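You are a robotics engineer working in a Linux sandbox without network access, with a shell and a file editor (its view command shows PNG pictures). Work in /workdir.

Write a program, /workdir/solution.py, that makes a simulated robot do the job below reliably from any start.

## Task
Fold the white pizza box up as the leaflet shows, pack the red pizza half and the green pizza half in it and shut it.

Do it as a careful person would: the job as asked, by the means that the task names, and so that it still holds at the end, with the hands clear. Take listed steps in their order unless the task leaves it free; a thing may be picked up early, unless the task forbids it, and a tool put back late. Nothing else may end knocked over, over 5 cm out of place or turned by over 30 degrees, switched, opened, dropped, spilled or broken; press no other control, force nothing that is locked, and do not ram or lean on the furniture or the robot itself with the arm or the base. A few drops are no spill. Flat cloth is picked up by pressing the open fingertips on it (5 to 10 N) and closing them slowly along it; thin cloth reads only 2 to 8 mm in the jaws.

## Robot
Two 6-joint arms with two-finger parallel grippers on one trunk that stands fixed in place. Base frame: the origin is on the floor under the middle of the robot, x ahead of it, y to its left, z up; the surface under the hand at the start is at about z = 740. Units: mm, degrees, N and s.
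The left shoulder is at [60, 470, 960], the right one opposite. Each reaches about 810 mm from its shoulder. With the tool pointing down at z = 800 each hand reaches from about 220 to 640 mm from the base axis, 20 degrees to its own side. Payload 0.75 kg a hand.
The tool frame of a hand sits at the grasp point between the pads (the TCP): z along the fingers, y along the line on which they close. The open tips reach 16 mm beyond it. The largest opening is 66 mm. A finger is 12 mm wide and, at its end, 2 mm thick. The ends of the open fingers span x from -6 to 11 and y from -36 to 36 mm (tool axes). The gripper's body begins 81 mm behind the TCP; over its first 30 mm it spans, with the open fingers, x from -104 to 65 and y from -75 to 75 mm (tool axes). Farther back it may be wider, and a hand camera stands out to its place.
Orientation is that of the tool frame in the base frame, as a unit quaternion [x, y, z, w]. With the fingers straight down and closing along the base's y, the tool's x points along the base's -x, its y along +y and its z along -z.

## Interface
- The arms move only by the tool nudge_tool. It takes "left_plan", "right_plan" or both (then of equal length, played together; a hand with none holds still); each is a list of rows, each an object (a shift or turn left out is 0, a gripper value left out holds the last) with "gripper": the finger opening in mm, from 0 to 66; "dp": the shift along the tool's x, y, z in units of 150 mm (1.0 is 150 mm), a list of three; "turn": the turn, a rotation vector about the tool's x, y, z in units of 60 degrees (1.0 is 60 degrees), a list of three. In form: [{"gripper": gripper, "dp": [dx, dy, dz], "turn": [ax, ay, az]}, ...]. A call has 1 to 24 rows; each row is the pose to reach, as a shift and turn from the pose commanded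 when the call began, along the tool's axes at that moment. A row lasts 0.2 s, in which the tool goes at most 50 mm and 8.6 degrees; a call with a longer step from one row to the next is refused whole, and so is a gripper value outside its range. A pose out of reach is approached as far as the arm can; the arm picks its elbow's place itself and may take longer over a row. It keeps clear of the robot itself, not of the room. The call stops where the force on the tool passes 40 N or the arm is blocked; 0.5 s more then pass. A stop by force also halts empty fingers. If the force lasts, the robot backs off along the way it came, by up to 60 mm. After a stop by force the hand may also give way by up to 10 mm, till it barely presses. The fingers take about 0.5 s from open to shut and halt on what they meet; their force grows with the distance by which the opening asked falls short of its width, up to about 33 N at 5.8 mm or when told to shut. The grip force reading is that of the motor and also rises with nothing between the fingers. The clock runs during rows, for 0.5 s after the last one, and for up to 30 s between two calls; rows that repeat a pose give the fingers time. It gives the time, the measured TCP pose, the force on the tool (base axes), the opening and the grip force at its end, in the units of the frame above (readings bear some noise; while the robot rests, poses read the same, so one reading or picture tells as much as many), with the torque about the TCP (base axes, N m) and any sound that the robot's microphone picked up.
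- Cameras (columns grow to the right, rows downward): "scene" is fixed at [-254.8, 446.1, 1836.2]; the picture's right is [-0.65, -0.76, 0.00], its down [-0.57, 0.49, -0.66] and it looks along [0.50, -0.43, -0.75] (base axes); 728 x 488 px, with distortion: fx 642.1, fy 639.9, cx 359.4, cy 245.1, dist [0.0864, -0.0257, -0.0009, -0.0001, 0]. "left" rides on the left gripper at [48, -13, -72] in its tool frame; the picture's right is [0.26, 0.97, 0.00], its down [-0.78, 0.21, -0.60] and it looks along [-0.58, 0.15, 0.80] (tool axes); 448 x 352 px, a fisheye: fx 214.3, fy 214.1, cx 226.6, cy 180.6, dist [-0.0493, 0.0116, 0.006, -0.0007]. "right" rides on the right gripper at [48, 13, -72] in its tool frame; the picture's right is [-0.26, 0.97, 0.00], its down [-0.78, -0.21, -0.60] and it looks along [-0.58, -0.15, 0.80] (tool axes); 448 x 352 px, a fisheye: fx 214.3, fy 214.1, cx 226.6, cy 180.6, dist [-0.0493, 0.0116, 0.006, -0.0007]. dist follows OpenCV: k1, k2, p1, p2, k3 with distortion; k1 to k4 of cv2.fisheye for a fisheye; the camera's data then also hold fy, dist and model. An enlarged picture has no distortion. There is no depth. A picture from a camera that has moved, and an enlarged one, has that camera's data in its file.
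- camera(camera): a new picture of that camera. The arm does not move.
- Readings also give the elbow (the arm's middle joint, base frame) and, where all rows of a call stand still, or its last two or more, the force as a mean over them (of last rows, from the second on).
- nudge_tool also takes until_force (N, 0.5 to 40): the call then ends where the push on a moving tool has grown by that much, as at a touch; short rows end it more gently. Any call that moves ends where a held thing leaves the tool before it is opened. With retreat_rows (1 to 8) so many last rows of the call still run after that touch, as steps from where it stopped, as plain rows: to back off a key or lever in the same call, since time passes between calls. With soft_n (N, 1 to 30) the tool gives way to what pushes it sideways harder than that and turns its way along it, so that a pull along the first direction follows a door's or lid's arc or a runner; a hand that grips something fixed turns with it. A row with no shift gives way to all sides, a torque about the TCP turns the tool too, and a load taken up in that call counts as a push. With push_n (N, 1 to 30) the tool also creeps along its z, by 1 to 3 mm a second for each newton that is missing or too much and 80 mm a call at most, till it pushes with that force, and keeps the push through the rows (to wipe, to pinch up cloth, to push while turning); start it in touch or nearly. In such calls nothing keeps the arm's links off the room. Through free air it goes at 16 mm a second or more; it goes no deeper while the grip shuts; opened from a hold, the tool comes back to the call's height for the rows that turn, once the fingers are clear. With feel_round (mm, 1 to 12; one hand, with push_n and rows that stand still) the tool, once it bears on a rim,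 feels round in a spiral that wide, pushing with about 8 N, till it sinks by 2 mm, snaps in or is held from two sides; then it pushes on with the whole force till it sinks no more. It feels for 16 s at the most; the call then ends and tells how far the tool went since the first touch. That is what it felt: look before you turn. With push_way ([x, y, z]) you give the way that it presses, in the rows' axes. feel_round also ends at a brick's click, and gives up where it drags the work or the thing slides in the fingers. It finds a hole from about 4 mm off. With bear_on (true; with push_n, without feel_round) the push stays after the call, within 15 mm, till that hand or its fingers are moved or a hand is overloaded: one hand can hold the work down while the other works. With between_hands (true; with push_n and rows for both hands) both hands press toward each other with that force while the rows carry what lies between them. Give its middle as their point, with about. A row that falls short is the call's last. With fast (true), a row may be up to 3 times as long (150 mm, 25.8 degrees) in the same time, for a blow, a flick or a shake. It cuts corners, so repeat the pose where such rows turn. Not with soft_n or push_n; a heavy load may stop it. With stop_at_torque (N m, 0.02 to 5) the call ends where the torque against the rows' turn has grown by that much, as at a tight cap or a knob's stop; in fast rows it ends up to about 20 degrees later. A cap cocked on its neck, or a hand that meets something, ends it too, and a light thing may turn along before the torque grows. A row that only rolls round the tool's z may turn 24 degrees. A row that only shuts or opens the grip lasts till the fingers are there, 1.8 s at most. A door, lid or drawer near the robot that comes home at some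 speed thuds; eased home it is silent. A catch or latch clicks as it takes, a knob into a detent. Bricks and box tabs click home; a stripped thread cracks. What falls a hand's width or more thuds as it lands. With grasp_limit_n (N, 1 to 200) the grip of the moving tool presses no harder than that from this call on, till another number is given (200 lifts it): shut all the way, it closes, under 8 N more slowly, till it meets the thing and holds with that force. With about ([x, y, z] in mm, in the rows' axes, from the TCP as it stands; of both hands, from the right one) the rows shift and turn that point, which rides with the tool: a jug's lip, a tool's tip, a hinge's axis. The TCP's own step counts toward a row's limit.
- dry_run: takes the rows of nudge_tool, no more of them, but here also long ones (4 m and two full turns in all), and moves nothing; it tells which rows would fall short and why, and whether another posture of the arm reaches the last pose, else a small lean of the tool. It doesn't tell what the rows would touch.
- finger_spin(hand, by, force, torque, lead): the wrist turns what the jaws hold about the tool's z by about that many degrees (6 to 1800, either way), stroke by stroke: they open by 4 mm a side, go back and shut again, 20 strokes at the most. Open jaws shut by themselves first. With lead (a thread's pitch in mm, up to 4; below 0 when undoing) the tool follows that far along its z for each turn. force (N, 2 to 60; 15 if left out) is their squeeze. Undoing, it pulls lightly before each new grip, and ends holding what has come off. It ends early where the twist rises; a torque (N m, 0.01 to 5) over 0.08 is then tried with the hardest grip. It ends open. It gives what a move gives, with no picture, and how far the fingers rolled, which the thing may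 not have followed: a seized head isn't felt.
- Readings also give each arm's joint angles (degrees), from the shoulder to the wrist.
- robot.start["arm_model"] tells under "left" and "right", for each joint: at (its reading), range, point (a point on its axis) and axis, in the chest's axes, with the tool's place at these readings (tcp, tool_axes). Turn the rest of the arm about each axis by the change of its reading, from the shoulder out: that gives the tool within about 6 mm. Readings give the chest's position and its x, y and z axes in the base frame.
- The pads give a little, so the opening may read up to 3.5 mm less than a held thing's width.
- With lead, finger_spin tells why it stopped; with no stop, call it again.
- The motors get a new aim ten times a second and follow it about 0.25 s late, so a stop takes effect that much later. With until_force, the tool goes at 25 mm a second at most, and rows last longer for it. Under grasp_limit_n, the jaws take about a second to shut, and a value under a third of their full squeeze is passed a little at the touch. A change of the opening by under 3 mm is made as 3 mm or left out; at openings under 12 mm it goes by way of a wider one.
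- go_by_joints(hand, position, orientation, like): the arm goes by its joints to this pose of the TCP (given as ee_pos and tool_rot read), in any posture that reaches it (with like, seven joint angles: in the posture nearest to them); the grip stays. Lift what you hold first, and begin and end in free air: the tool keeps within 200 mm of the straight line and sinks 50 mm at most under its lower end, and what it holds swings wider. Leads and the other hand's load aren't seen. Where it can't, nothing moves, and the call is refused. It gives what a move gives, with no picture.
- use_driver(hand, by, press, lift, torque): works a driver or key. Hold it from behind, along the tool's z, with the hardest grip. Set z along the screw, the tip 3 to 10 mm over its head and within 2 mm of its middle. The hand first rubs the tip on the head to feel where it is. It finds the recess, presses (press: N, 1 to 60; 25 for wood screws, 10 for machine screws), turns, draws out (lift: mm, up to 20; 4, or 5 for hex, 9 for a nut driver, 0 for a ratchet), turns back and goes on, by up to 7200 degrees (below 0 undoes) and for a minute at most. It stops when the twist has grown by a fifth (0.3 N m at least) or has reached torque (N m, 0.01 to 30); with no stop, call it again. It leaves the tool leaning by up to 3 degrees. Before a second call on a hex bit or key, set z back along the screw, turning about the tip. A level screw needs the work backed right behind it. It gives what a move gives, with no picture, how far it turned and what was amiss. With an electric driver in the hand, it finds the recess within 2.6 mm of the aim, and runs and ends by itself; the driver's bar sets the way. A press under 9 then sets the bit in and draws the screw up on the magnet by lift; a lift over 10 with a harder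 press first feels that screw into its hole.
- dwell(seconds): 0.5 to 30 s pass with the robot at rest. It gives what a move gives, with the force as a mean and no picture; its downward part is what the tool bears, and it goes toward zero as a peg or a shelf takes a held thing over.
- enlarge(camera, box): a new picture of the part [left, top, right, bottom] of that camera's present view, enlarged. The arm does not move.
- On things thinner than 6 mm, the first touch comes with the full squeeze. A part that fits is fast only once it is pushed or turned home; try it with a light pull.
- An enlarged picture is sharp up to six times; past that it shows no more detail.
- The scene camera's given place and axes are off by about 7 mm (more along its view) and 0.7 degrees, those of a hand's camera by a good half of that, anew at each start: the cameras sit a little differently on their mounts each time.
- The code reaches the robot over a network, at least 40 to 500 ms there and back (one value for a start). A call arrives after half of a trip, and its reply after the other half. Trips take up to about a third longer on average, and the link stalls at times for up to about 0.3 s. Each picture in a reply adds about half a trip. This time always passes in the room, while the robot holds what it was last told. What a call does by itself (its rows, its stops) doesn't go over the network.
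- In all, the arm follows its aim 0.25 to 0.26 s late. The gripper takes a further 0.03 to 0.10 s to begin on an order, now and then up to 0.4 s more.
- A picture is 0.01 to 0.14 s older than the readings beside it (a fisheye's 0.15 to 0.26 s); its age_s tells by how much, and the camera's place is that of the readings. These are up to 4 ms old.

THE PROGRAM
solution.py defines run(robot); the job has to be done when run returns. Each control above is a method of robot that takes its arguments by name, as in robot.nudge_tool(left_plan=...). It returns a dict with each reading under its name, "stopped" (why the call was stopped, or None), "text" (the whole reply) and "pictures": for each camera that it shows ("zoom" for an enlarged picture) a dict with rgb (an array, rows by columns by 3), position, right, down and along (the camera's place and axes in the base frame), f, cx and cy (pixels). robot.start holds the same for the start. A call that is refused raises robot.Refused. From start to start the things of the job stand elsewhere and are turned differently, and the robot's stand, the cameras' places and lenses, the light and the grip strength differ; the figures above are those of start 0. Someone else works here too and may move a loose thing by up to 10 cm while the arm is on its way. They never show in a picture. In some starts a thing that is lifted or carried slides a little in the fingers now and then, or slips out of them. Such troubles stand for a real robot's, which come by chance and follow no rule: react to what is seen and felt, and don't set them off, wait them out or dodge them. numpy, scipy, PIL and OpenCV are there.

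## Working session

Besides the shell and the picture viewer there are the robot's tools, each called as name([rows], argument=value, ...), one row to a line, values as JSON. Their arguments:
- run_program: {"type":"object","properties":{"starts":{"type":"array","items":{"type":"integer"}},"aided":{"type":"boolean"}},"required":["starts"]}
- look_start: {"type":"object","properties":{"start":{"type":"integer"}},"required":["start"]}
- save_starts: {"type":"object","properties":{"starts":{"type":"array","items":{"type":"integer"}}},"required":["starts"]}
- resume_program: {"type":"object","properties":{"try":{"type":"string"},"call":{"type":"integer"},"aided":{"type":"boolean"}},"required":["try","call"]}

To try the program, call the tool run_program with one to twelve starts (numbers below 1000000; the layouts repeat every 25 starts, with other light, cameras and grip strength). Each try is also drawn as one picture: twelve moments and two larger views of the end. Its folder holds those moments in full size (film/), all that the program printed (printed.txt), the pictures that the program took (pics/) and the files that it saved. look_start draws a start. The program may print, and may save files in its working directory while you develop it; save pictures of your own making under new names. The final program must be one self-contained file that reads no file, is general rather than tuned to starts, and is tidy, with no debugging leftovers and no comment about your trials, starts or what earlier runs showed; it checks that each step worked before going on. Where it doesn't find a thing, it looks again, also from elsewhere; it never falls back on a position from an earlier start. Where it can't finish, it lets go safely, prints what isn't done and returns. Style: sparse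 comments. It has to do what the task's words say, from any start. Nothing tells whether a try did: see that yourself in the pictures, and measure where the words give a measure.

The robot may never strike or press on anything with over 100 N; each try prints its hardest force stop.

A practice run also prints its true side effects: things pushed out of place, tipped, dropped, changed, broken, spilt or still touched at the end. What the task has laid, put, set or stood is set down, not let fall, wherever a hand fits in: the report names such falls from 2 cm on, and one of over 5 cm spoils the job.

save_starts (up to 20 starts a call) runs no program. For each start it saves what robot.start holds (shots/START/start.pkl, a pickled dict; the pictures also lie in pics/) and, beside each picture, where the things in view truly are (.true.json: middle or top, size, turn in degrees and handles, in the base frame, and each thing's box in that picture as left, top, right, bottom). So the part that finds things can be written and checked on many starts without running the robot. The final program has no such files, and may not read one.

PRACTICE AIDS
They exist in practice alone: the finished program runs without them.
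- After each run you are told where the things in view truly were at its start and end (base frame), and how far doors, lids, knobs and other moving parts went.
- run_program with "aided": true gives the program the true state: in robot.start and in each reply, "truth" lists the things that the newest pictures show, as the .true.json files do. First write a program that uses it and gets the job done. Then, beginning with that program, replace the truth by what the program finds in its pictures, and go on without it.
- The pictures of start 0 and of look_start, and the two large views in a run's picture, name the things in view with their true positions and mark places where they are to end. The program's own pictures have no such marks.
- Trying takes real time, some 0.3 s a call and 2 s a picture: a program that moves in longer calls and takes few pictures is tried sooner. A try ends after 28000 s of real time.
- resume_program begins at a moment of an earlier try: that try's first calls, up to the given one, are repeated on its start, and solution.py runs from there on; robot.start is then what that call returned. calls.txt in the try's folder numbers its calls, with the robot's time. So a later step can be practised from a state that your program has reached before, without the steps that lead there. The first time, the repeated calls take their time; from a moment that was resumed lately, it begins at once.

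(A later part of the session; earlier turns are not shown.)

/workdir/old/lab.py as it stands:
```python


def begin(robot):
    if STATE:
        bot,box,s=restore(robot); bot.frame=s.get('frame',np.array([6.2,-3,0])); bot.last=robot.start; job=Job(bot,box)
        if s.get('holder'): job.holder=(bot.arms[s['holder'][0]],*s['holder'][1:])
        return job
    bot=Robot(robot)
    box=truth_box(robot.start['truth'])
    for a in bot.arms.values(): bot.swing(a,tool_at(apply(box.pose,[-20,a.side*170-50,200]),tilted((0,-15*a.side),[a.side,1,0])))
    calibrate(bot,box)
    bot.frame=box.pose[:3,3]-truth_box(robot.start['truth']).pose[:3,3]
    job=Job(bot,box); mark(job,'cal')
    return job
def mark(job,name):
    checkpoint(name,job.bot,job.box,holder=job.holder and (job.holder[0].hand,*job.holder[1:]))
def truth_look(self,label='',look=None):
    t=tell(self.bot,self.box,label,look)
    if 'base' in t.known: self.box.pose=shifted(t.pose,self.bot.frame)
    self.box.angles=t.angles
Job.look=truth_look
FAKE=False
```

```bash
cd /workdir && cat dev/head.py dev/model.py dev/arm.py
```

```text
"""Folds the pizza box as its leaflet shows, packs both pizza halves in it and shuts it."""
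import re
from collections import Counter
from contextlib import suppress
from copy import copy
from functools import partial
from itertools import product

import cv2
import numpy as np
from scipy.ndimage import map_coordinates
from scipy.optimize import least_squares
from scipy.spatial.transform import Rotation

HANDS = ('left', 'right')
TABLE = 740.0
UP = np.array([0.0, 0.0, 1.0])


class Retry(Exception):
    """A step has to be broken off and begun anew after another look."""


class Moved(Retry):
    """The work is no longer where it was seen."""


class Failed(Exception):
    """The job can't be finished."""


# ---------------------------------------------------------------- geometry
def unit(v):
    v = np.asarray(v, float)
    return v / np.linalg.norm(v, axis=-1, keepdims=True)


def rot(v):
    angle = np.sqrt(v[0] ** 2 + v[1] ** 2 + v[2] ** 2)
    if angle < 1e-12:
        return np.eye(3)
    x, y, z = v[0] / angle, v[1] / angle, v[2] / angle
    K = np.array([[0, -z, y], [z, 0, -x], [-y, x, 0]])
    return np.eye(3) + np.sin(angle) * K + (1 - np.cos(angle)) * K @ K


def rotvec(R):
    return Rotation.from_matrix(R).as_rotvec()


def pose(p, R):
    T = np.eye(4)
    T[:3, :3], T[:3, 3] = R, p
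    return T


def inv(T):
    return pose(-T[:3, :3].T @ T[:3, 3], T[:3, :3].T)


def apply(T, points):
    return np.asarray(points, float) @ T[:3, :3].T + T[:3, 3]


def small(x):
    """The pose of a shift in mm and a rotation vector in degrees."""
    return pose(x[:3], rot(np.radians(x[3:6])))


def gap(A, B):
    """Shift (mm) and turn (degrees) from A to B, in the outer axes."""
    return np.r_[B[:3, 3] - A[:3, 3], np.degrees(rotvec(B[:3, :3] @ A[:3, :3].T))]


def shifted(T, by):
    return pose(T[:3, 3] + by, T[:3, :3])


def blend(A, B, t):
    return pose(A[:3, 3] + (B[:3, 3] - A[:3, 3]) * t, A[:3, :3] @ rot(rotvec(A[:3, :3].T @ B[:3, :3]) * t))


def planar(x, y, yaw):
    return pose([x, y, TABLE], rot(UP * np.radians(yaw)))


def heading(T):
    return np.degrees(np.arctan2(T[1, 0], T[0, 0]))


def frame(z, y):
    z = unit(z)
    y = unit(np.asarray(y, float) - z * np.dot(y, z))
    return np.column_stack([np.cross(y, z), y, z])


def sind(a):
    return np.sin(np.radians(a))


def cosd(a):
    return np.cos(np.radians(a))


# ---------------------------------------------------------------- the box
# Box frame: origin on the table under the middle of the base, +Y to the front wall, +X to the left side.
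CARD = 3.0


def mirrored(points):
    return [(-x, y) for x, y in points[::-1]]


def whole(half):
    return half + mirrored(half)


def blank_panels():
    """Name -> (parent, point on the crease, way from the crease into the panel, outline when flat)."""
    panels = {
        'base': (None, (0, 0), (0, 0), whole([(76.5, -69), (76.5, 69)])),
        'front': ('base', (0, 69), (0, 1), whole([(76.5, 69), (77.8, 75), (77.8, 114)])),
        'top': ('front', (0, 114), (0, 1), whole([(73.5, 114), (73.5, 121)])),
        'inner': ('top', (0, 121), (0, 1), whole([(73.5, 121), (70.6, 164.3), (59, 164.3), (57, 167.3),
                                                  (26, 167.3), (24, 164.3)])),
        'back': ('base', (0, -69), (0, -1), whole([(76.5, -114), (76.5, -69)])),
        'lid': ('back', (0, -114), (0, -1), whole([(72.5, -242), (72.5, -114)])),
        'flap': ('lid', (0, -242), (0, -1), whole([(55.7, -278.7), (67, -242)])),
    }
    pairs = {
        'side': ('base', (76.5, 0), (1, 0), [(76.5, -66), (121.2, -66), (121.2, 66), (76.5, 66)]),
        'fear': ('side', (0, 66), (0, 1), [(79.6, 66), (119.5, 66), (119.5, 105), (109.5, 125), (79.6, 125)]),
        'bear': ('side', (0, -66), (0, -1), [(79.6, -117.6), (109.5, -117.6), (119.5, -98), (119.5, -66), (79.6, -66)]),
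        'wing': ('lid', (72.2, 0), (1, 0), [(72.2, -235.3), (108.9, -221), (108.9, -160.6), (101.5, -146.5),
                                            (93.5, -134.5), (86.5, -126.5), (79, -122), (72.2, -120.8)]),
    }
    for name, (parent, (x, y), (u, v), outline) in pairs.items():
        paired = parent == 'side'
        panels[name + 'L'] = (parent + 'L' * paired, (x, y), (u, v), outline)
        panels[name + 'R'] = (parent + 'R' * paired, (-x, y), (-u, v), mirrored(outline))
    return panels


PANELS = blank_panels()
NAMES = list(PANELS)
HINGES = NAMES[1:]
SLOTS = [[(x, 61), (x, 65.6), (x + 36, 65.6), (x + 36, 61)] for x in (-59.5, 23.5)]


def panel_poses(angles):
    """Each panel's map from the flat blank's middle plane to the box frame."""
    poses = {'base': pose([0, 0, CARD / 2], np.eye(3))}
    for name in HINGES:
        parent, (x, y), (u, v), _ = PANELS[name]
        R = rot(np.array([v, -u, 0.0]) * np.radians(angles.get(name, 0.0)))
        poses[name] = poses[parent] @ pose(np.array([x, y, 0.0]) - R @ [x, y, 0.0], R)
    return poses


def within(outline, xy):
    inside = np.zeros(len(xy), bool)
    for (x0, y0), (x1, y1) in zip(outline, outline[1:] + outline[:1]):
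        if y0 != y1:
            inside ^= ((y0 > xy[:, 1]) != (y1 > xy[:, 1])) & (xy[:, 0] < x0 + (xy[:, 1] - y0) * (x1 - x0) / (y1 - y0))
    return inside


def edge_samples(spacing=4.0):
    """Points along all outlines: panel, place, outward normal and whether the edge is a crease."""
    rows = []
    for k, name in enumerate(NAMES):
        for outline in [PANELS[name][3]] + (SLOTS if name == 'base' else []):
            for a, b in zip(outline, outline[1:] + outline[:1]):
                a, b = np.array(a, float), np.array(b, float)
                n = int(round(np.linalg.norm(b - a) / spacing))
                out = unit([b[1] - a[1], a[0] - b[0]])
                rows += [(k, *(a + (b - a) * (i + .5) / n), *out) for i in range(n)]
    rows = np.array(rows)
    beyond = rows[:, 1:3] + .8 * rows[:, 3:5]
    crease = np.any([within(PANELS[n][3], beyond) & (rows[:, 0] != k) for k, n in enumerate(NAMES)], axis=0)
    flat = np.zeros((len(rows), 1))
    return rows[:, 0].astype(int), np.hstack([rows[:, 1:3], flat]), np.hstack([rows[:, 3:5], flat]), crease


EDGE_PANEL, EDGE_AT, EDGE_OUT, EDGE_CREASE = edge_samples()
FLAT = np.stack(np.meshgrid(np.arange(-120, 121, 4.0), np.arange(-278, 168, 4.0), [0]), -1).reshape(-1, 3)
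FACES = {name: FLAT[within(PANELS[name][3], FLAT[:, :2])] for name in NAMES}
OUTLINES = [np.vstack([np.linspace([*a, 0], [*b, 0], 8, endpoint=False) for a, b in zip(o, o[1:] + o[:1])])
            for *_, o in PANELS.values()]


# ---------------------------------------------------------------- the arms
TIP = np.array([3.4, 0.0, 16.5])                        # middle of the shut fingertips, tool axes
FRICTION = np.array([.29, .58, .36, .13, .10, .27])     # degrees by which each joint trails its aim
SAG = np.array([0, .135, .135, 0, 0, 0])                # degrees per N m of the arm's own weight
GIVE = np.array([.55, .27, .25, .6, .25, 3.0])          # degrees per N m of a load


def block(x, y, z):
    return np.array([(a, b, c) for a in x for b in y for c in z], float)


def hand_parts(width, side):
    """Convex hulls that cover the gripper, in tool axes."""
    finger = np.vstack([block((-1.6, 8.4), (0, 2.5), [16.5]), block((-25, 19), (5.5, 25), [-40]),
                        block((-27, 30), (7, 26), (-48, -60)), block((-20, 20), (7, 26), [-78])])
    finger[:, 1] += width / 2
    return [finger, finger * [1, -1, 1], block((-22, 22), (-75, 75), (-76, -106)),
            block((38, 66), (-13 * side - 14, -13 * side + 14), (-71, -95)), block((-36, 32), (-24, 24), (-100, -215)),
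            np.vstack([block((-62, -100), (-23, 23), [-100]), block((-30, -114), (-23, 23), (-118, -142))])]


class Arm:
    """An arm's kinematics, with what has been learned of its joint offsets and its camera's mount."""

    def __init__(self, hand, start):
        model = start['arm_model'][hand]
        self.hand, self.side = hand, 1 if hand == 'left' else -1
        self.used = [k for k, axis in enumerate(model['axis']) if np.any(axis)]
        chest = pose(start['chest position'], np.array(start['chest axes']).T)
        self.zero = np.array(model['at'])[self.used]
        self.limits = np.array(model['range'])[self.used]
        self.points = apply(chest, np.array(model['point'])[self.used])
        self.axes = unit(np.array(model['axis'])[self.used] @ chest[:3, :3].T)
        self.tool = chest @ pose(model['tcp'], Rotation.from_matrix(np.array(model['tool_axes']).T).as_matrix())
        self.offsets, self.base, self.mount, self.bias = np.zeros(6), np.zeros(3), np.zeros(6), np.zeros(6)
        self.update(start)
        self.aim, self.goal, self.push, self.trim = self.read, self.read, np.zeros(3), np.zeros(3)

    def update(self, reply):
        self.read = pose(reply[self.hand + '_ee_pos'], Rotation.from_quat(reply[self.hand + '_tool_rot']).as_matrix())
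        self.q = np.array(reply[self.hand + '_joint angles'])[self.used]
        self.width = reply[self.hand + '_width']
        self.force = np.array(reply[self.hand + '_force'])
        self.torque = np.array(reply[self.hand + '_torque'])

    def forward(self, q):
        """The tool's pose, each joint's axis and a point on it."""
        R, p = np.eye(3), np.zeros(3)
        axes, points = [], []
        for angle, axis, point in zip(np.radians(q - self.zero), self.axes, self.points):
            axes.append(R @ axis)
            points.append(R @ point + p)
            R = R @ rot(axis * angle)
            p = points[-1] - R @ point
        return pose(p, R) @ self.tool, np.array(axes), np.array(points)

    def jacobian(self, q):
        T, axes, points = self.forward(q)
        return T, np.vstack([np.cross(axes, T[:3, 3] - points).T * np.pi / 180, axes.T])

    def solve(self, target, q):
        """Joint angles for a pose, found from q on, and how far they miss it."""
        weight = np.array([1, 1, 1, 4, 4, 4.0])
        for _ in range(40):
            T, J = self.jacobian(q)
            miss, J = gap(T, target) * weight, J * weight[:, None]
            step = np.linalg.solve(J.T @ J + .02 * np.eye(6), J.T @ miss)
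            if abs(step).max() < .01:
                break
            q = np.clip(q + step * min(1, 12 / abs(step).max()), *self.limits.T)
        return q, np.linalg.norm(miss)

    def joints_for(self, target, q):
        """The joint readings at which the tool truly is at the target."""
        q, miss = self.solve(shifted(target, -self.base - self.trim), q + self.offsets)
        return q - self.offsets, miss

    def spans(self, target):
        """Whether the arm's length and the shoulder's range let the wrist get to where this pose needs it."""
        x, y, z = apply(target, [0, 0, -200]) - self.points[1]
        return np.linalg.norm([x, y, z]) < 596 and np.hypot(np.hypot(x, y) - 301, min(z - 53, 0)) < 298

    def follows(self, poses, bend=12):
        """Whether the arm can pass through the poses with its wrist bent at least so far."""
        q = posture(self, poses[0])
        for target in poses:
            q, miss = self.joints_for(target, q)
            if miss > 1 or q[4] < bend:
                return False
        return True

    def error(self, q):
        """The map from where the tool is read to where it is."""
        return shifted(self.forward(q + self.offsets)[0], self.base + self.trim) @ inv(self.forward(q)[0])

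    def sag(self, q):
        T, axes, points = self.forward(q)
        loads = [(8, 1, .4 * points[1] + .6 * points[2]), (7, 2, .45 * points[2] + .55 * points[4]),
                 (8, 5, apply(T, [-10, 0, -120]))]
        torque = [sum(w * axes[j] @ np.cross(at - points[j], UP) for w, k, at in loads if k >= j) for j in range(6)]
        return SAG * torque / 1000 + self.bias

    def strain(self, q, push):
        """How far the joints' aims must lie ahead for the fingertips to push with that force."""
        T, axes, points = self.forward(q)
        return GIVE * (np.cross(axes, apply(T, TIP) - points) @ push) / 1000

    @property
    def true(self):
        return self.error(self.q) @ self.read

    @property
    def tip(self):
        return apply(self.true, TIP)

    def parts(self, q=None, width=None):
        """Convex hulls that cover the gripper and the links, in the base frame."""
        T, _, points = self.forward((self.q if q is None else q) + self.offsets)
        hulls = [apply(T, part) for part in hand_parts(self.width if width is None else width, self.side)]
        cube = block((-1, 1), (-1, 1), (-1, 1))
        for a, b, radius in ((1, 2, 42), (2, 4, 32)):
            hulls.append(np.vstack([points[a] + radius * cube, points[b] + radius * cube]))
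        return [hull + self.base for hull in hulls]


def tool_at(point, R, finger=0.0):
    """The tool's pose that puts a fingertip (so far along the tool's y from the middle) at a point."""
    return pose(point - R @ (TIP + [0, finger, 0]), R)


class Robot:
    """Moves the hands to true poses, making up for the joints' offsets, sag and friction."""

    def __init__(self, robot):
        self.robot = robot
        self.arms = {hand: Arm(hand, robot.start) for hand in HANDS}
        self.left, self.right = self.arms.values()
        self.heard, self.carrying, self.astray = '', False, True

    def call(self, name, **arguments):
        try:
            reply = self.last = getattr(self.robot, name)(**arguments)
        except self.robot.Refused as reason:
            raise Retry(f'{name} was refused: {reason}') from None
        if 'left_ee_pos' in reply:
            for arm in self.arms.values():
                arm.update(reply)
        self.heard += str(reply.get('heard', ''))
        return reply

    def other(self, arm):
        return self.right if arm is self.left else self.left

    def swing(self, arm, target):
        """A long way through free air; it also makes the commanded pose known again."""
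        q, _ = arm.joints_for(target, posture(arm, target))
        aim = arm.forward(q + arm.sag(q))[0]
        self.call('go_by_joints', hand=arm.hand, position=aim[:3, 3].tolist(), like=np.insert(q, 2, 0).tolist(),
                  orientation=Rotation.from_matrix(aim[:3, :3]).as_quat().tolist())
        arm.aim, arm.goal = aim, target

    def aims(self, arm, rows):
        """Poses to command so that the tool passes through the given ones with the given pushes."""
        q = arm.solve(arm.read, arm.q)[0]
        last = q + arm.strain(q, arm.push)
        way = np.clip((arm.solve(arm.aim, q)[0] - last - arm.sag(q)) / FRICTION, -1, 1)
        aims = []
        for target, push in rows:
            q, miss = arm.joints_for(target, q)
            if miss > 3 or q[4] < 4:
                raise Retry(f'the {arm.hand} hand does not reach {target[:3, 3].round()}')
            ahead = q + arm.strain(q, push)
            way, last = np.clip(way + (ahead - last) / .07, -1, 1), ahead
            aims.append(arm.forward(ahead + arm.sag(q) + FRICTION * way)[0])
        return aims

    def move(self, paths, grip=None, step=30.0, rest=0, **options):
        """Takes each arm of paths through its poses, or pairs of pose and push on the fingertips."""
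        paths = {arm: [p if isinstance(p, tuple) else (p, np.zeros(3)) for p in (path if isinstance(path, list) else [path])]
                 for arm, path in paths.items()}
        rows = {arm: [(arm.goal, arm.push)] for arm in paths}
        for k in range(max(map(len, paths.values()))):
            legs = {arm: (*rows[arm][-1], *path[min(k, len(path) - 1)]) for arm, path in paths.items()}
            gaps = np.array([np.r_[gap(A, B), b - a] for A, a, B, b in legs.values()])
            count = int((np.linalg.norm(gaps.reshape(-1, 3, 3), axis=2) / [step, 5.5, 4]).max()) + 1
            for arm, (A, a, B, b) in legs.items():
                rows[arm] += [(blend(A, B, t), a + (b - a) * t) for t in np.arange(1, count + 1) / count]
        self.play({arm: rows[arm][1:] + rows[arm][-1:] * rest for arm in paths}, grip or {}, options)

    def play(self, rows, grip, options):
        """Commands the rows, in as many calls as it takes."""
        steps, last = [], {arm: arm.aim for arm in rows}
        for k, aims in enumerate(zip(*(self.aims(arm, path) for arm, path in rows.items()))):
            gaps = np.reshape([gap(A, B) for A, B in zip(last.values(), aims)], (-1, 2, 3))
            count = int((np.linalg.norm(gaps, axis=2) / [48, 8.2]).max()) + 1
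            steps += [(k, {arm: blend(last[arm], B, (n + 1) / count) for arm, B in zip(rows, aims)}) for n in range(count)]
            last = steps[-1][1]
        for first in range(0, len(steps), 24):
            batch, plans = steps[first:first + 24], {}
            for arm in rows:
                moves = [inv(arm.aim) @ aims[arm] for _, aims in batch]
                plan = [{'dp': (D[:3, 3] / 150).tolist(), 'turn': (np.degrees(rotvec(D[:3, :3])) / 60).tolist()} for D in moves]
                if arm in grip:
                    plan[0]['gripper'] = float(grip[arm])
                plans[arm.hand + '_plan'] = plan
            reply = self.call('nudge_tool', **plans, **options)
            stopped, short = reply['stopped'], re.search(r'(\w+) hand out of reach.*?row (\d+).*', reply['text'])
            if stopped:
                self.take_stock()
                if self.carrying or 'held thing' not in stopped:
                    raise Retry(stopped)
                # Card that gives way between the fingers reads as a lost hold: take up the pushes again and go on.
                k = batch[min(len(batch), max([1, *map(int, re.findall(r'row (\d+)', stopped))])) - 1][0]
                return self.play({arm: [path[max(k - 1, 0)]] * 3 + path[k:] for arm, path in rows.items()}, grip, options)
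            k, aims = batch[min(int(short[2]), len(batch)) - 1 if short else -1]
            for arm in rows:
                arm.aim, (arm.goal, arm.push) = aims[arm], rows[arm][k]
            if short:
                self.astray = True
                raise Retry(short[0])

    def take_stock(self):
        """Takes the hands to be commanded to where they are, as they are after a stop."""
        self.astray = True
        for arm in self.arms.values():
            arm.aim, arm.goal, arm.push = arm.forward(arm.q + arm.sag(arm.q))[0], arm.true, np.zeros(3)

    def reach(self, paths, grip=None, within=1.2, **options):
        """A move through free air that is corrected till the fingertips are where they should be."""
        for _ in range(4):
            before = {arm: arm.q for arm in paths}
            self.move(paths, grip, **options)
            for arm in paths:
                q = arm.solve(arm.read, arm.q)[0]
                wanted = arm.joints_for(arm.goal, q)[0]
                gain = np.where(abs(q - before[arm]) > .15, .5, .35) * [1, 1, 1, .5, 1, .5]
                arm.bias = np.clip(arm.bias + gain * np.clip(wanted - q, -.4, .4), -1.5, 1.5)
            paths, grip = {arm: arm.goal for arm in paths if np.linalg.norm(arm.tip - apply(arm.goal, TIP)) > within}, None
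            if not paths:
                break


def posture(arm, target):
    """A first guess of the joint angles for a pose, with the elbow up and the wrist bent downward."""
    wrist = apply(target, [0, 0, -200]) - arm.points[1]
    q = np.array([-arm.side * np.degrees(np.arctan2(wrist[1], wrist[0])), 20, 100, 0, 50, 0])
    guesses = [arm.solve(target, q + [0, 0, 0, 0, 0, roll]) for roll in (0, -100, 100)]
    return min(guesses, key=lambda g: g[1] + 5 * (g[0][4] < 0) + abs(g[0][5]) / 100)[0]
```

```bash
cd /workdir && cat dev/eyes.py dev/hands.py dev/pizza.py
```

```text
def lifted(arm, T, height):
    """A pose raised to a height, and drawn in toward the shoulder if the arm is too short for that."""
    T = shifted(T, UP * max(0.0, TABLE + height - apply(T, TIP)[2]))
    while not arm.spans(T):
        T = shifted(T, 5 * unit((arm.points[1] - T[:3, 3]) * [1, 1, 0]))
    return T


def crossing(arm, A, B):
    """Poses from A to B that roll the hand the way its wrist allows."""
    home = np.arctan2(*(arm.points[0] - B[:3, 3])[1::-1])
    rolls = [(np.arctan2(T[0, 1], -T[1, 1]) - home + np.pi) % (2 * np.pi) - np.pi for T in (A, B)]
    poses = []
    for t in (.25, .5, .75):
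        roll, between = home + (1 - t) * rolls[0] + t * rolls[1], (1 - t) * A + t * B
        poses.append(lifted(arm, tool_at(apply(between, TIP), frame(between[:3, 2], [np.sin(roll), -np.cos(roll), 0])), 0))
    return poses + [B]


class Eyes:
    """Keeps track of where the box and the pizza halves are."""

    SWEEP = (-20, 110, -140, -20)       # the y of the places from which a thing is searched for

    def __init__(self, robot):
        self.bot = Robot(robot)
        self.left, self.right = self.bot.left, self.bot.right
        self.box = Box(planar(380, 0, 0))
        self.board, self.halves, self.locked, self.doubted = None, {}, {}, None

    def at(self, *point):
        return apply(self.box.pose, point)

    def lookout(self, x, y, height, lean=5):
        return {arm: tool_at([x, y + 125 * arm.side, TABLE + height], tilted((lean, -14 * arm.side), (0, 1, 0)))
                for arm in (self.left, self.right)}

    def hover(self, targets, grip=None, height=75.0):
        """Takes hands up and across till they stand over their poses, clear of the box."""
        height = max(height, self.box.points()[:, 2].max() - TABLE + 25)
        rise = max(TABLE + height - apply(arm.goal, TIP)[2] for arm in targets)
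        if rise > 0:
            self.bot.move({arm: lifted(arm, shifted(arm.goal, rise * UP * (arm.goal[2, 3] < TABLE + 120)), height) for arm in targets})
        self.bot.move({arm: crossing(arm, arm.goal, lifted(arm, T, height)) for arm, T in targets.items()}, grip, rest=1)

    def withdraw(self, targets):
        """Takes both hands up to these poses, also after a move that was broken off."""
        self.left.trim = self.right.trim = np.zeros(3)
        for attempt in range(8):
            try:
                if attempt:
                    self.bot.take_stock()
                    self.bot.move({arm: shifted(arm.goal, [15 * (arm.goal[0, 3] < 330), 15 * arm.side, 25]) for arm in targets})
                if attempt < 2 or min(arm.tip[2] for arm in targets) < TABLE + 150:
                    self.hover(targets)
                    self.bot.move(targets, dict.fromkeys(targets, 66), rest=2)
                if self.bot.astray:
                    for arm, T in targets.items():
                        self.bot.swing(arm, T)
                    self.bot.astray = False
                    self.bot.move(targets, dict.fromkeys(targets, 66), rest=2)
                return
            except Retry as reason:
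                print(f'withdrawing: {reason}')
        raise Failed('the hands do not come clear')

    def pictures(self, *place, **options):
        self.withdraw(self.lookout(*place))
        return [hand_view(self.bot, arm, **options) for arm in (self.left, self.right)]

    def survey(self):
        """Finds the flat blank, calibrates the arms on it and finds the board that lies behind it."""
        for y in self.SWEEP:
            views = self.pictures(350, y, 330, slack=(15, 4)) + [scene_view(self.bot)]
            self.box = find_box(self.box, views, 300, 66)
            for view, span in zip(views, (9, 9, 2)):
                aim_camera(self.box, view, span)
            fit = fit_box(self.box, views, {'shift': 20, 'turn': 5})
            with suppress(Retry):
                if fit.share()[0] > .5 and calibrate(self.bot, self.box):
                    break
        else:
            raise Failed('no flat box was found')
        self.look([self.box])
        for y in self.SWEEP:
            self.board = find_board(self.pictures(430, y, 240, 38))
            if self.board:
                return
        raise Failed('the board with the pizza was not found')

    def look(self, guesses, worked=()):
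        """Reads the box's place and shape from above, most closely on the side that was worked on."""
        middle = [{'L': 10, 'R': -65}.get(worked[0][-1] if worked else '', -40), -45, 0]
        for wide in self.SWEEP:
            x, y, _ = aimed = apply(guesses[0].pose, middle)
            views = self.pictures(np.clip(x, 280, 420), np.clip(y, -140, 140), 215)
            reading = read_box(guesses, views, worked, self.locked, 130)
            if not reading.sound:
                reading = read_box(guesses, self.pictures(340, wide, 330), worked, self.locked, 300)
            elif abs(apply(reading.box.pose, middle) - aimed)[0] < 35:
                self.box = reading.box
                return reading.views
            if reading.sound:
                guesses = [reading.box] + [Box(reading.box.pose, guess.angles) for guess in guesses[-2:]]
        raise Failed('the box is not to be seen')

    def look_for_halves(self, views):
        """Finds both halves, first in these pictures of the box and then from farther places."""
        x = min(self.board - 40, 480)
        places = [(x, self.SWEEP[0], 240, 38)] + [(a, y, 300, lean) for y in self.SWEEP[:3] for a, lean in ((x, 30), (300, 0))]
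        for place in [None] + places:
            more = self.pictures(*place) if place else []
            found = {name: find_half(name, views + more, self.box) for name in ('red', 'green')}
            if all(half and (place or half.packed(self.box)) for half in found.values()):
                self.halves = found
                return
        raise Failed(f'the {" and the ".join(name for name in found if not found[name])} half is not to be seen')

    def confirm(self, *arms):
        """Breaks the step off if the box has moved, unless a look from above has just refuted that.

        A single hand's close view also trims that hand's place, across its fingers, for the rest of the step.
        """
        views = [hand_view(self.bot, arm) for arm in arms]
        reading = Reading(self.box, views, self.locked)
        if reading.share < .6:
            reading = max(reading, Reading(slide_box(self.box, views), views, self.locked), key=lambda r: r.score)
        off = gap(self.box.pose, reading.box.pose)
        if reading.count > 40 and (reading.share < .3 or np.linalg.norm(off[:2]) > 7 or abs(off[5]) > 4):
            if self.doubted is None or abs(gap(self.doubted, self.box.pose)).max() > 7:
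                self.doubted = self.box.pose
                raise Moved('the box has moved')
        elif len(arms) == 1 and reading.share > .45:
            arm, across = arms[0], unit(arms[0].true[:3, 1] * [1, 1, 0])
            arm.trim = arm.trim - (apply(reading.box.pose @ inv(self.box.pose), arm.tip) - arm.tip) @ across * across


# ---------------------------------------------------------------- handling card
def facing(box, lean, x):
    """Tool axes with the fingers leaning by these angles toward the box's X and Y, and the tool's x along about x."""
    z = unit([np.tan(np.radians(lean[0])), np.tan(np.radians(lean[1])), -1])
    return box.pose[:3, :3] @ frame(z, np.cross(z, [*x, 0]))


def tip_at(point, R, finger=0.0):
    """The tool's pose with the lowest corner of the shut tips, or of one finger's inner face, at a point."""
    corners = block((-1.4, 8.2), [finger] if finger else (-2, 2), [16.5]) @ R.T
    weights = np.exp(-corners[:, 2] * 2)
    low = weights @ corners / weights.sum()
    return pose(point - [low[0], low[1], corners[:, 2].min()], R)


class Crease:
    """A place on a crease: where its panel's outer face lies at each angle."""

    def __init__(self, box, name, along=0.0):
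        parent, (x, y), (u, v), _ = PANELS[name]
        T, self.name = box.panels()[parent], name
        self.origin = apply(T, [x if u else along, y if v else along, 0])
        self.flat, self.inside = T[:3, :3] @ [u, v, 0], T[:3, 2]

    def out(self, angle):
        return cosd(angle) * self.flat + sind(angle) * self.inside

    def at(self, angle, radius, off=0.0):
        return self.origin + radius * self.out(angle) - (CARD / 2 + off) * self.out(angle + 90)

    def outer(self, R, width):
        """Where along the tool's y the finger is that stands farther out on the flat panel."""
        return np.sign(R[:, 1] @ self.flat) * width / 2


class Hands(Eyes):
    """The ways in which the two hands work on card."""

    holder = None

    def pin(self, worker, start, width, spot, lean, force=20.0, height=CARD):
        """Pins the box down with one hand's shut fingertips and brings the other hand to its start."""
        holder = self.bot.other(worker)
        T = tip_at(self.at(*spot, height), facing(self.box, lean, (0, -holder.side)))
        self.hover({holder: T, worker: start}, {holder: 0, worker: width})
        self.confirm(holder, worker)
        self.bot.reach({holder: shifted(T, 10 * UP)})
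        self.holder = holder, T, force
        self.bot.move({holder: [T, (T, -force * UP)]}, step=5)
        self.bot.reach({worker: start}, rest=1)
        self.confirm(worker)

    def release(self):
        arm, self.holder = self.holder[0], None
        worker = self.bot.other(arm)
        self.bot.move({arm: [arm.goal, shifted(arm.goal, 12 * UP)], worker: worker.goal}, step=8)

    def work(self, arm, path, **options):
        """A move of one hand while the other pins the box and takes up half of the push."""
        path = [p if isinstance(p, tuple) else (p, np.zeros(3)) for p in path]
        holder, T, force = self.holder
        self.bot.move({arm: path, holder: [(T, -.5 * push * [1, 1, 0] - force * UP) for _, push in path]}, **options)

    def scoop(self, arm, crease, length, R, upto=31):
        """Lifts a flat panel's edge by friction till its crease keeps a bend, or breaks the step off."""
        # The hand is twisted a little, so that the fingertip's lowest corner meets the edge first.
        way = np.sign(np.cross(UP, R[:, 2]) @ crease.flat) * UP
        if not any(self.lift_edge(arm, crease, length, rot(way * np.radians(twist)) @ R, upto) for twist in (3, 6, 1)):
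            raise Retry('the edge did not come up')

    def lift_edge(self, arm, crease, length, R, upto, push=16.0):
        out, finger, edge = crease.flat, crease.outer(R, arm.width), crease.at(0, length)

        def beside(x, z):
            return tip_at(edge + x * out + z * UP, R, finger)

        def where():
            return (apply(arm.true, TIP + [0, finger, 0]) - edge) @ np.c_[out, UP]

        self.bot.reach({arm: beside(4, 12)}, within=2)
        self.work(arm, [beside(4, 0), (beside(4, 0), -6 * UP), (beside(-2, 0), -7 * out - 7 * UP),
                        (beside(-1, 0), -push * out - 7 * UP)], step=5)
        before, risen = where(), 0
        path = [(beside(-1, 0), -push * out - UP)]
        for angle in range(4, 65, 4):
            path.append((beside(length * (cosd(angle) - 1) - 1, length * sind(angle)), -push * out + 2 * UP))
            if angle < 24 or angle % 8:
                continue
            self.work(arm, path, step=2)
            path, (x, z) = [], where()
            if before[0] - x - length + np.sqrt(max(length ** 2 - z ** 2, 0)) > 7:
                break
            risen = np.degrees(np.arcsin(min(1, (z - before[1]) / length)))
            if risen > upto:
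                break
        self.work(arm, [beside(0, z), beside(10, z)])
        return risen > upto - 7

    def turn_up(self, arm, crease, length, R, start, upto, width):
        """Gets behind a panel's raised edge, turns it over its crease and holds it there till the fold has set."""
        out = crease.flat

        def behind(angle, opening):
            depth = np.interp(angle, (35, 65), (min(10, length * sind(start)), 10))
            point = crease.at(angle, length) - depth * crease.out(max(angle, 80))
            push = 4 * crease.out(angle + 90) - max(0, 16 - angle / 4.5) * crease.out(angle)
            return tip_at(point, R, crease.outer(R, opening)), push

        outside, touch = (tip_at(crease.at(0, r), R, crease.outer(R, 66)) for r in (length + 5, length * cosd(start)))
        self.bot.reach({arm: shifted(outside, 8 * UP)}, within=2)
        if start < 45:
            self.work(arm, [outside, (outside, -5 * UP), (touch, -8 * out - 5 * UP), (touch, -14 * out - 3 * UP)], step=5)
        self.work(arm, [behind(a, 66) for a in np.linspace(min(start + 5, 60), 70, 9)], step=4)
        # The opening narrows about the standing tool, so that the working finger never backs off.
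        self.work(arm, [(arm.goal, arm.push)], grip={arm: width}, rest=2)
        reached = np.degrees(np.arctan2(length * sind(70) - 10, length * cosd(70) - 33 + width / 2))
        extra = np.zeros(3)
        for leg in np.split(np.linspace(reached + 8, upto, 9), 3):
            extra += np.clip(.5 * gap(arm.true, arm.goal)[:3] @ out, -2, 3) * out
            self.work(arm, [(T, push + extra) for T, push in (behind(a, width) for a in leg)], step=6)
        T, push = arm.goal, arm.push
        for extra in range(2, 21, 2):
            if gap(arm.true, T)[:3] @ crease.out(upto + 90) < 1 or arm.force[2] > 26:
                break
            self.work(arm, [(T, push + extra * crease.out(upto + 90))], rest=6)
        self.bot.call('dwell', seconds=5)
        away = shifted(T, (upto < 120) * 25 * out)
        self.work(arm, [away, shifted(away, 10 * UP), shifted(away, 50 * UP)])

    def fold_panel(self, arm, name, along, length, R, upto, width, spot, lean, force):
        """Folds a panel up off the table while the other hand pins its neighbour at a spot."""
        crease, start = Crease(self.box, name, along), self.box.angles[name]
        self.pin(arm, tip_at(crease.at(0, length + 5) + 15 * UP, R, crease.outer(R, 66)), 66, spot, lean, force)
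        if start < 10:
            self.scoop(arm, crease, length, R)
            start = 14
        self.turn_up(arm, Crease(self.box, name, along + 10 * arm.side * (name != 'flap')), length, R, start, upto, width)

    def drag(self, target):
        """Drags the flat blank by the friction of both hands' fingertips."""
        paths = {}
        for arm, y in ((self.left, 90), (self.right, -190)):
            nearest = min(apply(T, [0, y, 0])[0] for T in (self.box.pose, target))
            points = [apply(blend(self.box.pose, target, t), (np.clip(305 - nearest, 0, 60), y, CARD)) for t in np.linspace(0, 1, 5)]
            for lean in (20, 12, 4, 30):
                poses = [tip_at(point, tilted((5, -lean * arm.side), (arm.side, 0, 0))) for point in points]
                if arm.follows(poses, 22):
                    break
            push = 4 * unit(points[-1] - points[0]) - 10 * UP
            paths[arm] = [poses[0], (poses[0], -10 * UP)] + [(T, push) for T in poses]
        self.hover({arm: path[0] for arm, path in paths.items()}, dict.fromkeys(paths, 0))
        self.confirm(self.left, self.right)
        self.bot.reach({arm: shifted(path[0], 10 * UP) for arm, path in paths.items()})
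        self.bot.move(paths, step=8, rest=1)
        for _ in range(3):
            lags = {arm: (apply(arm.goal, TIP) - arm.tip) * [1, 1, 0] for arm in paths}
            if max(map(np.linalg.norm, lags.values())) < 2:
                break
            self.bot.move({arm: (arm.goal, arm.push + np.clip(.6 * lag, -3, 3)) for arm, lag in lags.items()}, rest=1)
        self.bot.move({arm: [(arm.goal, -10 * UP), arm.goal, shifted(arm.goal, 15 * UP)] for arm in paths}, step=8)

    def carry(self, target):
        """Takes the box by a standing wall and slides it to a new place."""
        arm = self.left
        if self.locked:
            T = tool_at(self.at(0, 65.5, 22), facing(self.box, (5, -2), (-1, 0)))
        else:
            angle = self.box.angles['sideL']
            T = tool_at(Crease(self.box, 'sideL').at(angle, 28, -1.5), facing(self.box, (angle - 90, -15), (0, 1)))
        self.hover({arm: T}, {arm: 30})
        self.bot.reach({arm: shifted(T, 45 * UP)}, rest=1)
        self.confirm(arm)
        self.bot.reach({arm: T})
        self.bot.move({arm: T}, {arm: 0}, rest=4)
        try:
            self.bot.reach({arm: target @ inv(self.box.pose) @ T}, step=10)
        finally:
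            self.bot.move({arm: arm.goal}, {arm: 30}, rest=3)


# ---------------------------------------------------------------- the pizza halves
def sauce_outline():
    """Points round the sauce on a half, with tangents and outward ways."""
    arc = np.array([(cosd(a), sind(a), 0) for a in np.linspace(-84, 84, 36)])
    cut = np.array([(-23.7, y, 16) for y in np.linspace(-39, 39, 24)])
    out = np.vstack([arc, np.tile([-1, 0, 0], (len(cut), 1))])
    return np.vstack([43.3 * arc + [-25, 0, 16], cut]), np.cross(UP, out), out


SAUCE_EDGE = sauce_outline()
SAUCE = np.array([(x - 25, y, 16) for x in range(2, 44, 2) for y in range(-44, 45, 2) if np.hypot(x, y) < 43], float)


class Half:
    """A pizza half. Its frame lies under the middle of it, with x toward the round side."""

    def __init__(self, name, place):
        self.name, self.pose, self.share = name, place, 0.0

    def outline(self):
        angles = np.linspace(-90, 90, 19)
        return apply(self.pose, np.c_[49.5 * cosd(angles) - 25, 49.5 * sind(angles), np.full(19, 16)])

    def packed(self, box):
        """Whether it lies flat on the base, clear of where the wings and the flap will go."""
        x, y, z = apply(inv(box.pose), self.outline()).T
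        return abs(x).max() < 67 and y.max() < 59 and y.min() > -68 and z.max() < CARD + 24

    def fit(self, views, box, lift=3.0, tilt=3.0):
        """Fits the pose to the sauce's outline; share then tells how much of that the pictures bear out."""
        prior, x, panels = np.diag(1 / np.array([10, 10, lift, tilt, tilt, 10]) ** 2), np.zeros(6), box.panels()
        for reach in (12, 9, 6, 4, 3, 2, 2):
            points, along, out = apply(self.pose, SAUCE_EDGE[0]), *(v @ self.pose[:3, :3].T for v in SAUCE_EDGE[1:])
            rows, found, weights, shown = [], [], [], []
            for view in views:
                eye = view.pose[:3, 3]
                zoom = max(1.0, view.data['f'] / np.linalg.norm(self.pose[:3, 3] - eye))
                uv, n = view.normals(points, along, out)
                d, strength = find_edges(view.colours[self.name] + .3, uv, n, round(reach * zoom))
                G = np.stack([((view.project(points + .1 * e) - uv) * n).sum(1) / .1 for e in np.eye(3)], 1)
                shown.append(view.shows(uv) & ~box.covers(eye, points, panels, -1, True))
                rows.append(np.hstack([G, np.radians(np.cross(points - self.pose[:3, 3], G))]) / zoom), found.append(d / zoom)
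                weights.append(shown[-1] & (strength * zoom > .1) & view.shows(uv + d[:, None] * n))
            J, d, weight, step = np.vstack(rows), np.concatenate(found), np.concatenate(weights), np.zeros(6)
            for _ in range(4):
                w = weight / (1 + ((d - J @ step) / (.3 * reach)) ** 2)
                step = np.linalg.solve(J.T @ (J * w[:, None]) + prior, J.T @ (w * d) - prior @ x)
            x += step
            self.pose = pose(self.pose[:3, 3] + step[:3], rot(np.radians(step[3:])) @ self.pose[:3, :3])
        self.share = (weight & (abs(d - J @ step) < 1.2)).sum() / max(np.sum(shown), 45)
        if self.pose[2, 2] > cosd(8):
            self.pose = pose(self.pose[:3, 3], rot(UP * np.radians(heading(self.pose))))
        return self


def find_half(name, views, box):
    """A half wherever it lies or leans, or None."""
    best = None
    for height, lift, tilt in ((5, 2, 1.5), (5, 8, 15), (22, 8, 15), (40, 8, 15)):
        score, place = find_shape(SAUCE + height * UP, name, views, range(0, 360, 10), 3, 0)
        if score > .1:
            half = Half(name, shifted(place, height * UP)).fit(views, box, lift, tilt)
            if half.share > (best.share + .12 if best else .55):
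                best = half
    return best
```

```bash
cd /workdir && cat dev/lab.py mk
```

```text
TRACE=(); PEEK=None; STOP=None; QUIET=True
import traceback,time
LOG=[]; JOB=[]; TRUTH={}; SHOTS=[]
def true_box(job):
    if not TRUTH: return None
    job.tbox=truth_box(list(TRUTH.values()),job.tbox)
    return Box(job.gauge@job.tbox.pose,job.tbox.angles)
def true_halves(job):
    return {n:job.gauge@pose(np.array(x['centre'])-8*UP,rot(UP*np.radians(x['yaw']))) for n in ('red','green') if (x:=TRUTH.get(n+' pizza half'))}
_hand_view=hand_view
def hand_view(bot,arm,*a,**k):
    v=_hand_view(bot,arm,*a,**k); SHOTS.append(dict(data=dict(v.data),pose=v.pose.copy(),hidden=v.hidden,slack=v.slack,q=arm.q,hand=arm.hand,true=arm.true)); return v
def state(job):
    return dict(box=(job.box.pose.copy(),dict(job.box.angles)),halves={n:h.pose for n,h in job.halves.items()},board=job.board,locked=job.locked,tries=dict(job.tries),heard=job.bot.heard)
def record(job,kind,before,**more):
    t=true_box(job); job.count+=1
    pickle.dump(dict(kind=kind,views=SHOTS[:],before=before,after=state(job),truth=t and (t.pose,t.angles),halves=true_halves(job),clock=job.bot.clock,**more),open('d_%03d.pkl'%job.count,'wb'))
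    SHOTS.clear(); return t
def save(job,name):
    pickle.dump(dict(clock=job.bot.clock,calls=job.bot.calls,arms={h:a.__dict__ for h,a in job.bot.arms.items()},gauge=job.gauge,tbox=(job.tbox.pose,job.tbox.angles),count=job.count,**state(job)),open(f'ck_{name}.pkl','wb'))
def where():
    return '<'.join(f'{f.name}:{f.lineno}' for f in traceback.extract_stack()[::-1] if f.filename=='solution.py' and f.name not in('where','call','reach','work','move','play','step','do','run','<genexpr>'))[:50]
_play=Robot.play
def play(self,rows,grip,options):
    try: _play(self,rows,grip,options)
    finally: note(self,rows)
def note(self,rows):
    if not LOG: return
    LOG[-1]['arms']={a.hand:dict(q=a.q,aimq=a.solve(a.aim,a.q)[0],sag=a.sag(a.q)-a.bias,bias=a.bias,tip=a.tip,goal=apply(a.goal,TIP),push=a.push,force=a.force,width=a.width,true=a.true) for a in rows}
    LOG[-1]['box']=JOB[0].box.pose; LOG[-1]['frame']=JOB[0].gauge[:3,3]
Robot.play=play
def dump(): pickle.dump(LOG,open('log.pkl','wb'))
_call=Robot.call
def call(self,name,**k):
    self.calls=getattr(self,'calls',0)+1; job=JOB[0]
    r=_call(self,name,**k); self.clock=r.get('clock',getattr(self,'clock',0))
    if r.get('stopped'): print('   stop',self.calls,where(),r['stopped'][11:66])
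    LOG.append(dict(n=self.calls,name=name,now=job.now,where=where(),text=r['text'],rows=max([len(v) for n,v in k.items() if n[-4:]=='plan'] or [0])))
    if r.get('truth'):
        for x in r['truth']: TRUTH[x['name']]=x
        t=truth_box(r['truth'],job.tbox); LOG[-1]['truth']=(job.gauge@t.pose,{k:t.angles[k] for k in t.known if k!='base'}); LOG[-1]['halves']=true_halves(job)
    if r.get('heard') and (job.now not in('front','top') or 'click' not in str(r['heard'])): print('   heard:',r['heard'],where())
    if job.now in TRACE and name=='nudge_tool':
        if PEEK:
            self.calls+=1; self.last=_call(self,'camera',camera=PEEK)
            print('     ',*[f"{x['name'][:3]} {apply(inv(job.box.pose)@job.gauge,np.array(x['centre']))} {x['yaw']:.0f} t{x['tilt']:.0f}" for x in self.last['truth'] if 'half' in x['name'] and 'goal' not in x['name']],end='')
        self.frame=job.gauge[:3,3]; h=self.heard; tell(self,job.box,'   +'); self.heard=h
    return r
Robot.call=call
def show(box,prev,name=''):
    return ' '.join(f'{n if n!=name else ""}={v:.0f}' for n,v in box.angles.items() if abs(v-prev[n])>(0 if n==name else 6))
def errors(job,t,name):
    if not t: return ''
    e=gap(t.pose,job.box.pose)[[0,1,5]]; out=[f'{e}'] if abs(e).max()>3 else []
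    out+=[f'{n}:{t.angles[n]:.0f}>{v:.0f}' for n,v in job.box.angles.items() if abs(v-t.angles[n])>(3 if n==name else 7)]
    for n,T in true_halves(job).items():
        if n in job.halves and not job.tries['lid'] and abs(e:=gap(T,job.halves[n].pose)).max()>5: out.append(f'{n}{e.round()}')
    return ' !'+' '.join(out) if out else ''
_read=read_box; SHARES=[]
def read_box(*a):
    r=_read(*a); SHARES.append(r.share); return r
_step=Job.step
def step(job,name,action,expected,worked):
    job.now=name; before=state(job); SHARES.clear()
    try: _step(job,name,action,expected,worked)
    finally:
        t=record(job,name,before,expected=(expected.pose,expected.angles),worked=worked); moved=gap(expected.pose,job.box.pose)[[0,1,5]]
        print(job.count,name,show(job.box,before['box'][1],name),*([moved.round()] if abs(moved).max()>(8 if name=='place' else 4) else []),*[f's{s:.2f}' for s in SHARES if s<.6],
              *([gap(job.box.pose,h.pose)[[0,1,5]].round() for h in job.halves.values() if h.pose[0,3]<450 or not h.packed(job.box) and h.name==name] if name in('red','green','aside') else []),
              *(['c%d'%job.bot.heard.count('click')] if name in('front','top') else []),errors(job,t,name),end='; ',flush=True)
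        save(job,job.count); dump()
    if name==STOP: raise SystemExit
Job.step=step
def recorded(f,kind):
    def wrapped(job,*a,**k):
        before=state(job); held=SHOTS[:]; SHOTS.clear()
        try: return f(job,*a,**k)
        finally: record(job,kind+' '+job.now,before); SHOTS[:]=held
    return wrapped
Job.confirm=recorded(Job.confirm,'confirm'); Job.sight=recorded(Job.sight,'sight')
_calibrate=calibrate
def calibrate(bot,box):
    job=JOB[0]; first=box.pose.copy(); record(job,'survey',state(job)); ok=_calibrate(bot,box); record(job,'cal',state(job))
    if TRUTH: job.gauge=box.pose@inv(job.tbox.pose); print('first',gap(job.tbox.pose,first)[[0,1,5]].round(),'gauge',gap(job.tbox.pose,box.pose)[[0,1,5]].round(),end=' ')
    if not ok: print('CAL BAD')
    return ok
_survey=Job.survey
def survey(job):
    JOB[:]=[job]; job.count=0; job.now=''; job.tbox=Box(np.eye(4)); job.gauge=np.eye(4)
    if STATE:
        bot=job.bot; st=bot.robot.start; S=[pickle.loads(base64.b64decode(s)) for s in STATE]
        s=min(S,key=lambda s:abs(s['clock']-st['clock'])); print('resume',s['count'],s['clock'],st['clock'])
        for h,a in bot.arms.items(): a.__dict__=s['arms'][h]
        bot.calls,bot.clock,bot.heard,bot.astray=s['calls'],s['clock'],s['heard'],False
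        job.box,job.tbox,job.gauge,job.count,job.board,job.locked=Box(*s['box']),Box(*s['tbox']),s['gauge'],s['count'],s['board'],s['locked']
        job.halves={n:Half(n,T) for n,T in s['halves'].items()}; job.tries=Counter(s['tries'])
        return
    _survey(job); record(job,'start',state(job)); save(job,job.count); H=true_halves(job); e=''
    if len(H)==2: r,g=(T[:3,3] for T in H.values()); d=unit(r-g); e='(%.0f)'%((r[0]+g[0])/2-58*abs(d[1])-90*abs(d[0]))
    print('box %.0f %.0f %.0f near %.0f board %.0f'%(*job.box.pose[:2,3],heading(job.box.pose),job.near_room(),job.board),e)
Job.survey=survey
_arm=Arm.__init__
def arm_init(self,hand,start):
    if not STATE: _arm(self,hand,start)
Arm.__init__=arm_init
_run=run
def run(robot):
    try: _run(robot)
    except SystemExit: pass
    finally: dump()
#!/usr/bin/env python3
"""mk [@run/ck] [final] [NAME=value ...]: builds solution.py (with the dev harness unless 'final')"""
import sys,base64,py_compile,glob,pickle
args=sys.argv[1:]; ck=[a[1:] for a in args if a[0]=='@']
parts='head model arm vision find pizza cal eyes hands pack job'.split()+([] if 'final' in args else ['dbg','lab'])
text=''.join(open(f'/workdir/dev/{n}.py').read() for n in parts)+''.join('\n'+a for a in args if '=' in a)
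states=[]
for c in ck:
    run,name=c.split('/')
    f=glob.glob(f'/workdir/runs/{run}*/ck_{name}.pkl')[0]; raw=open(f,'rb').read()
    states.append(base64.b64encode(raw).decode())
    s=pickle.loads(raw); d=f.rsplit('/',1)[0]
    calls=[l.split() for l in open(d+'/calls.txt')]
    print(d.split('/')[-1],'call',s['calls'],'clock',s['clock'],[c for c in calls if c and c[0]==str(s['calls'])])
if ck: text+=f"\nSTATE={states!r}\n"
open('/workdir/solution.py','w').write(text); py_compile.compile('/workdir/solution.py')
```

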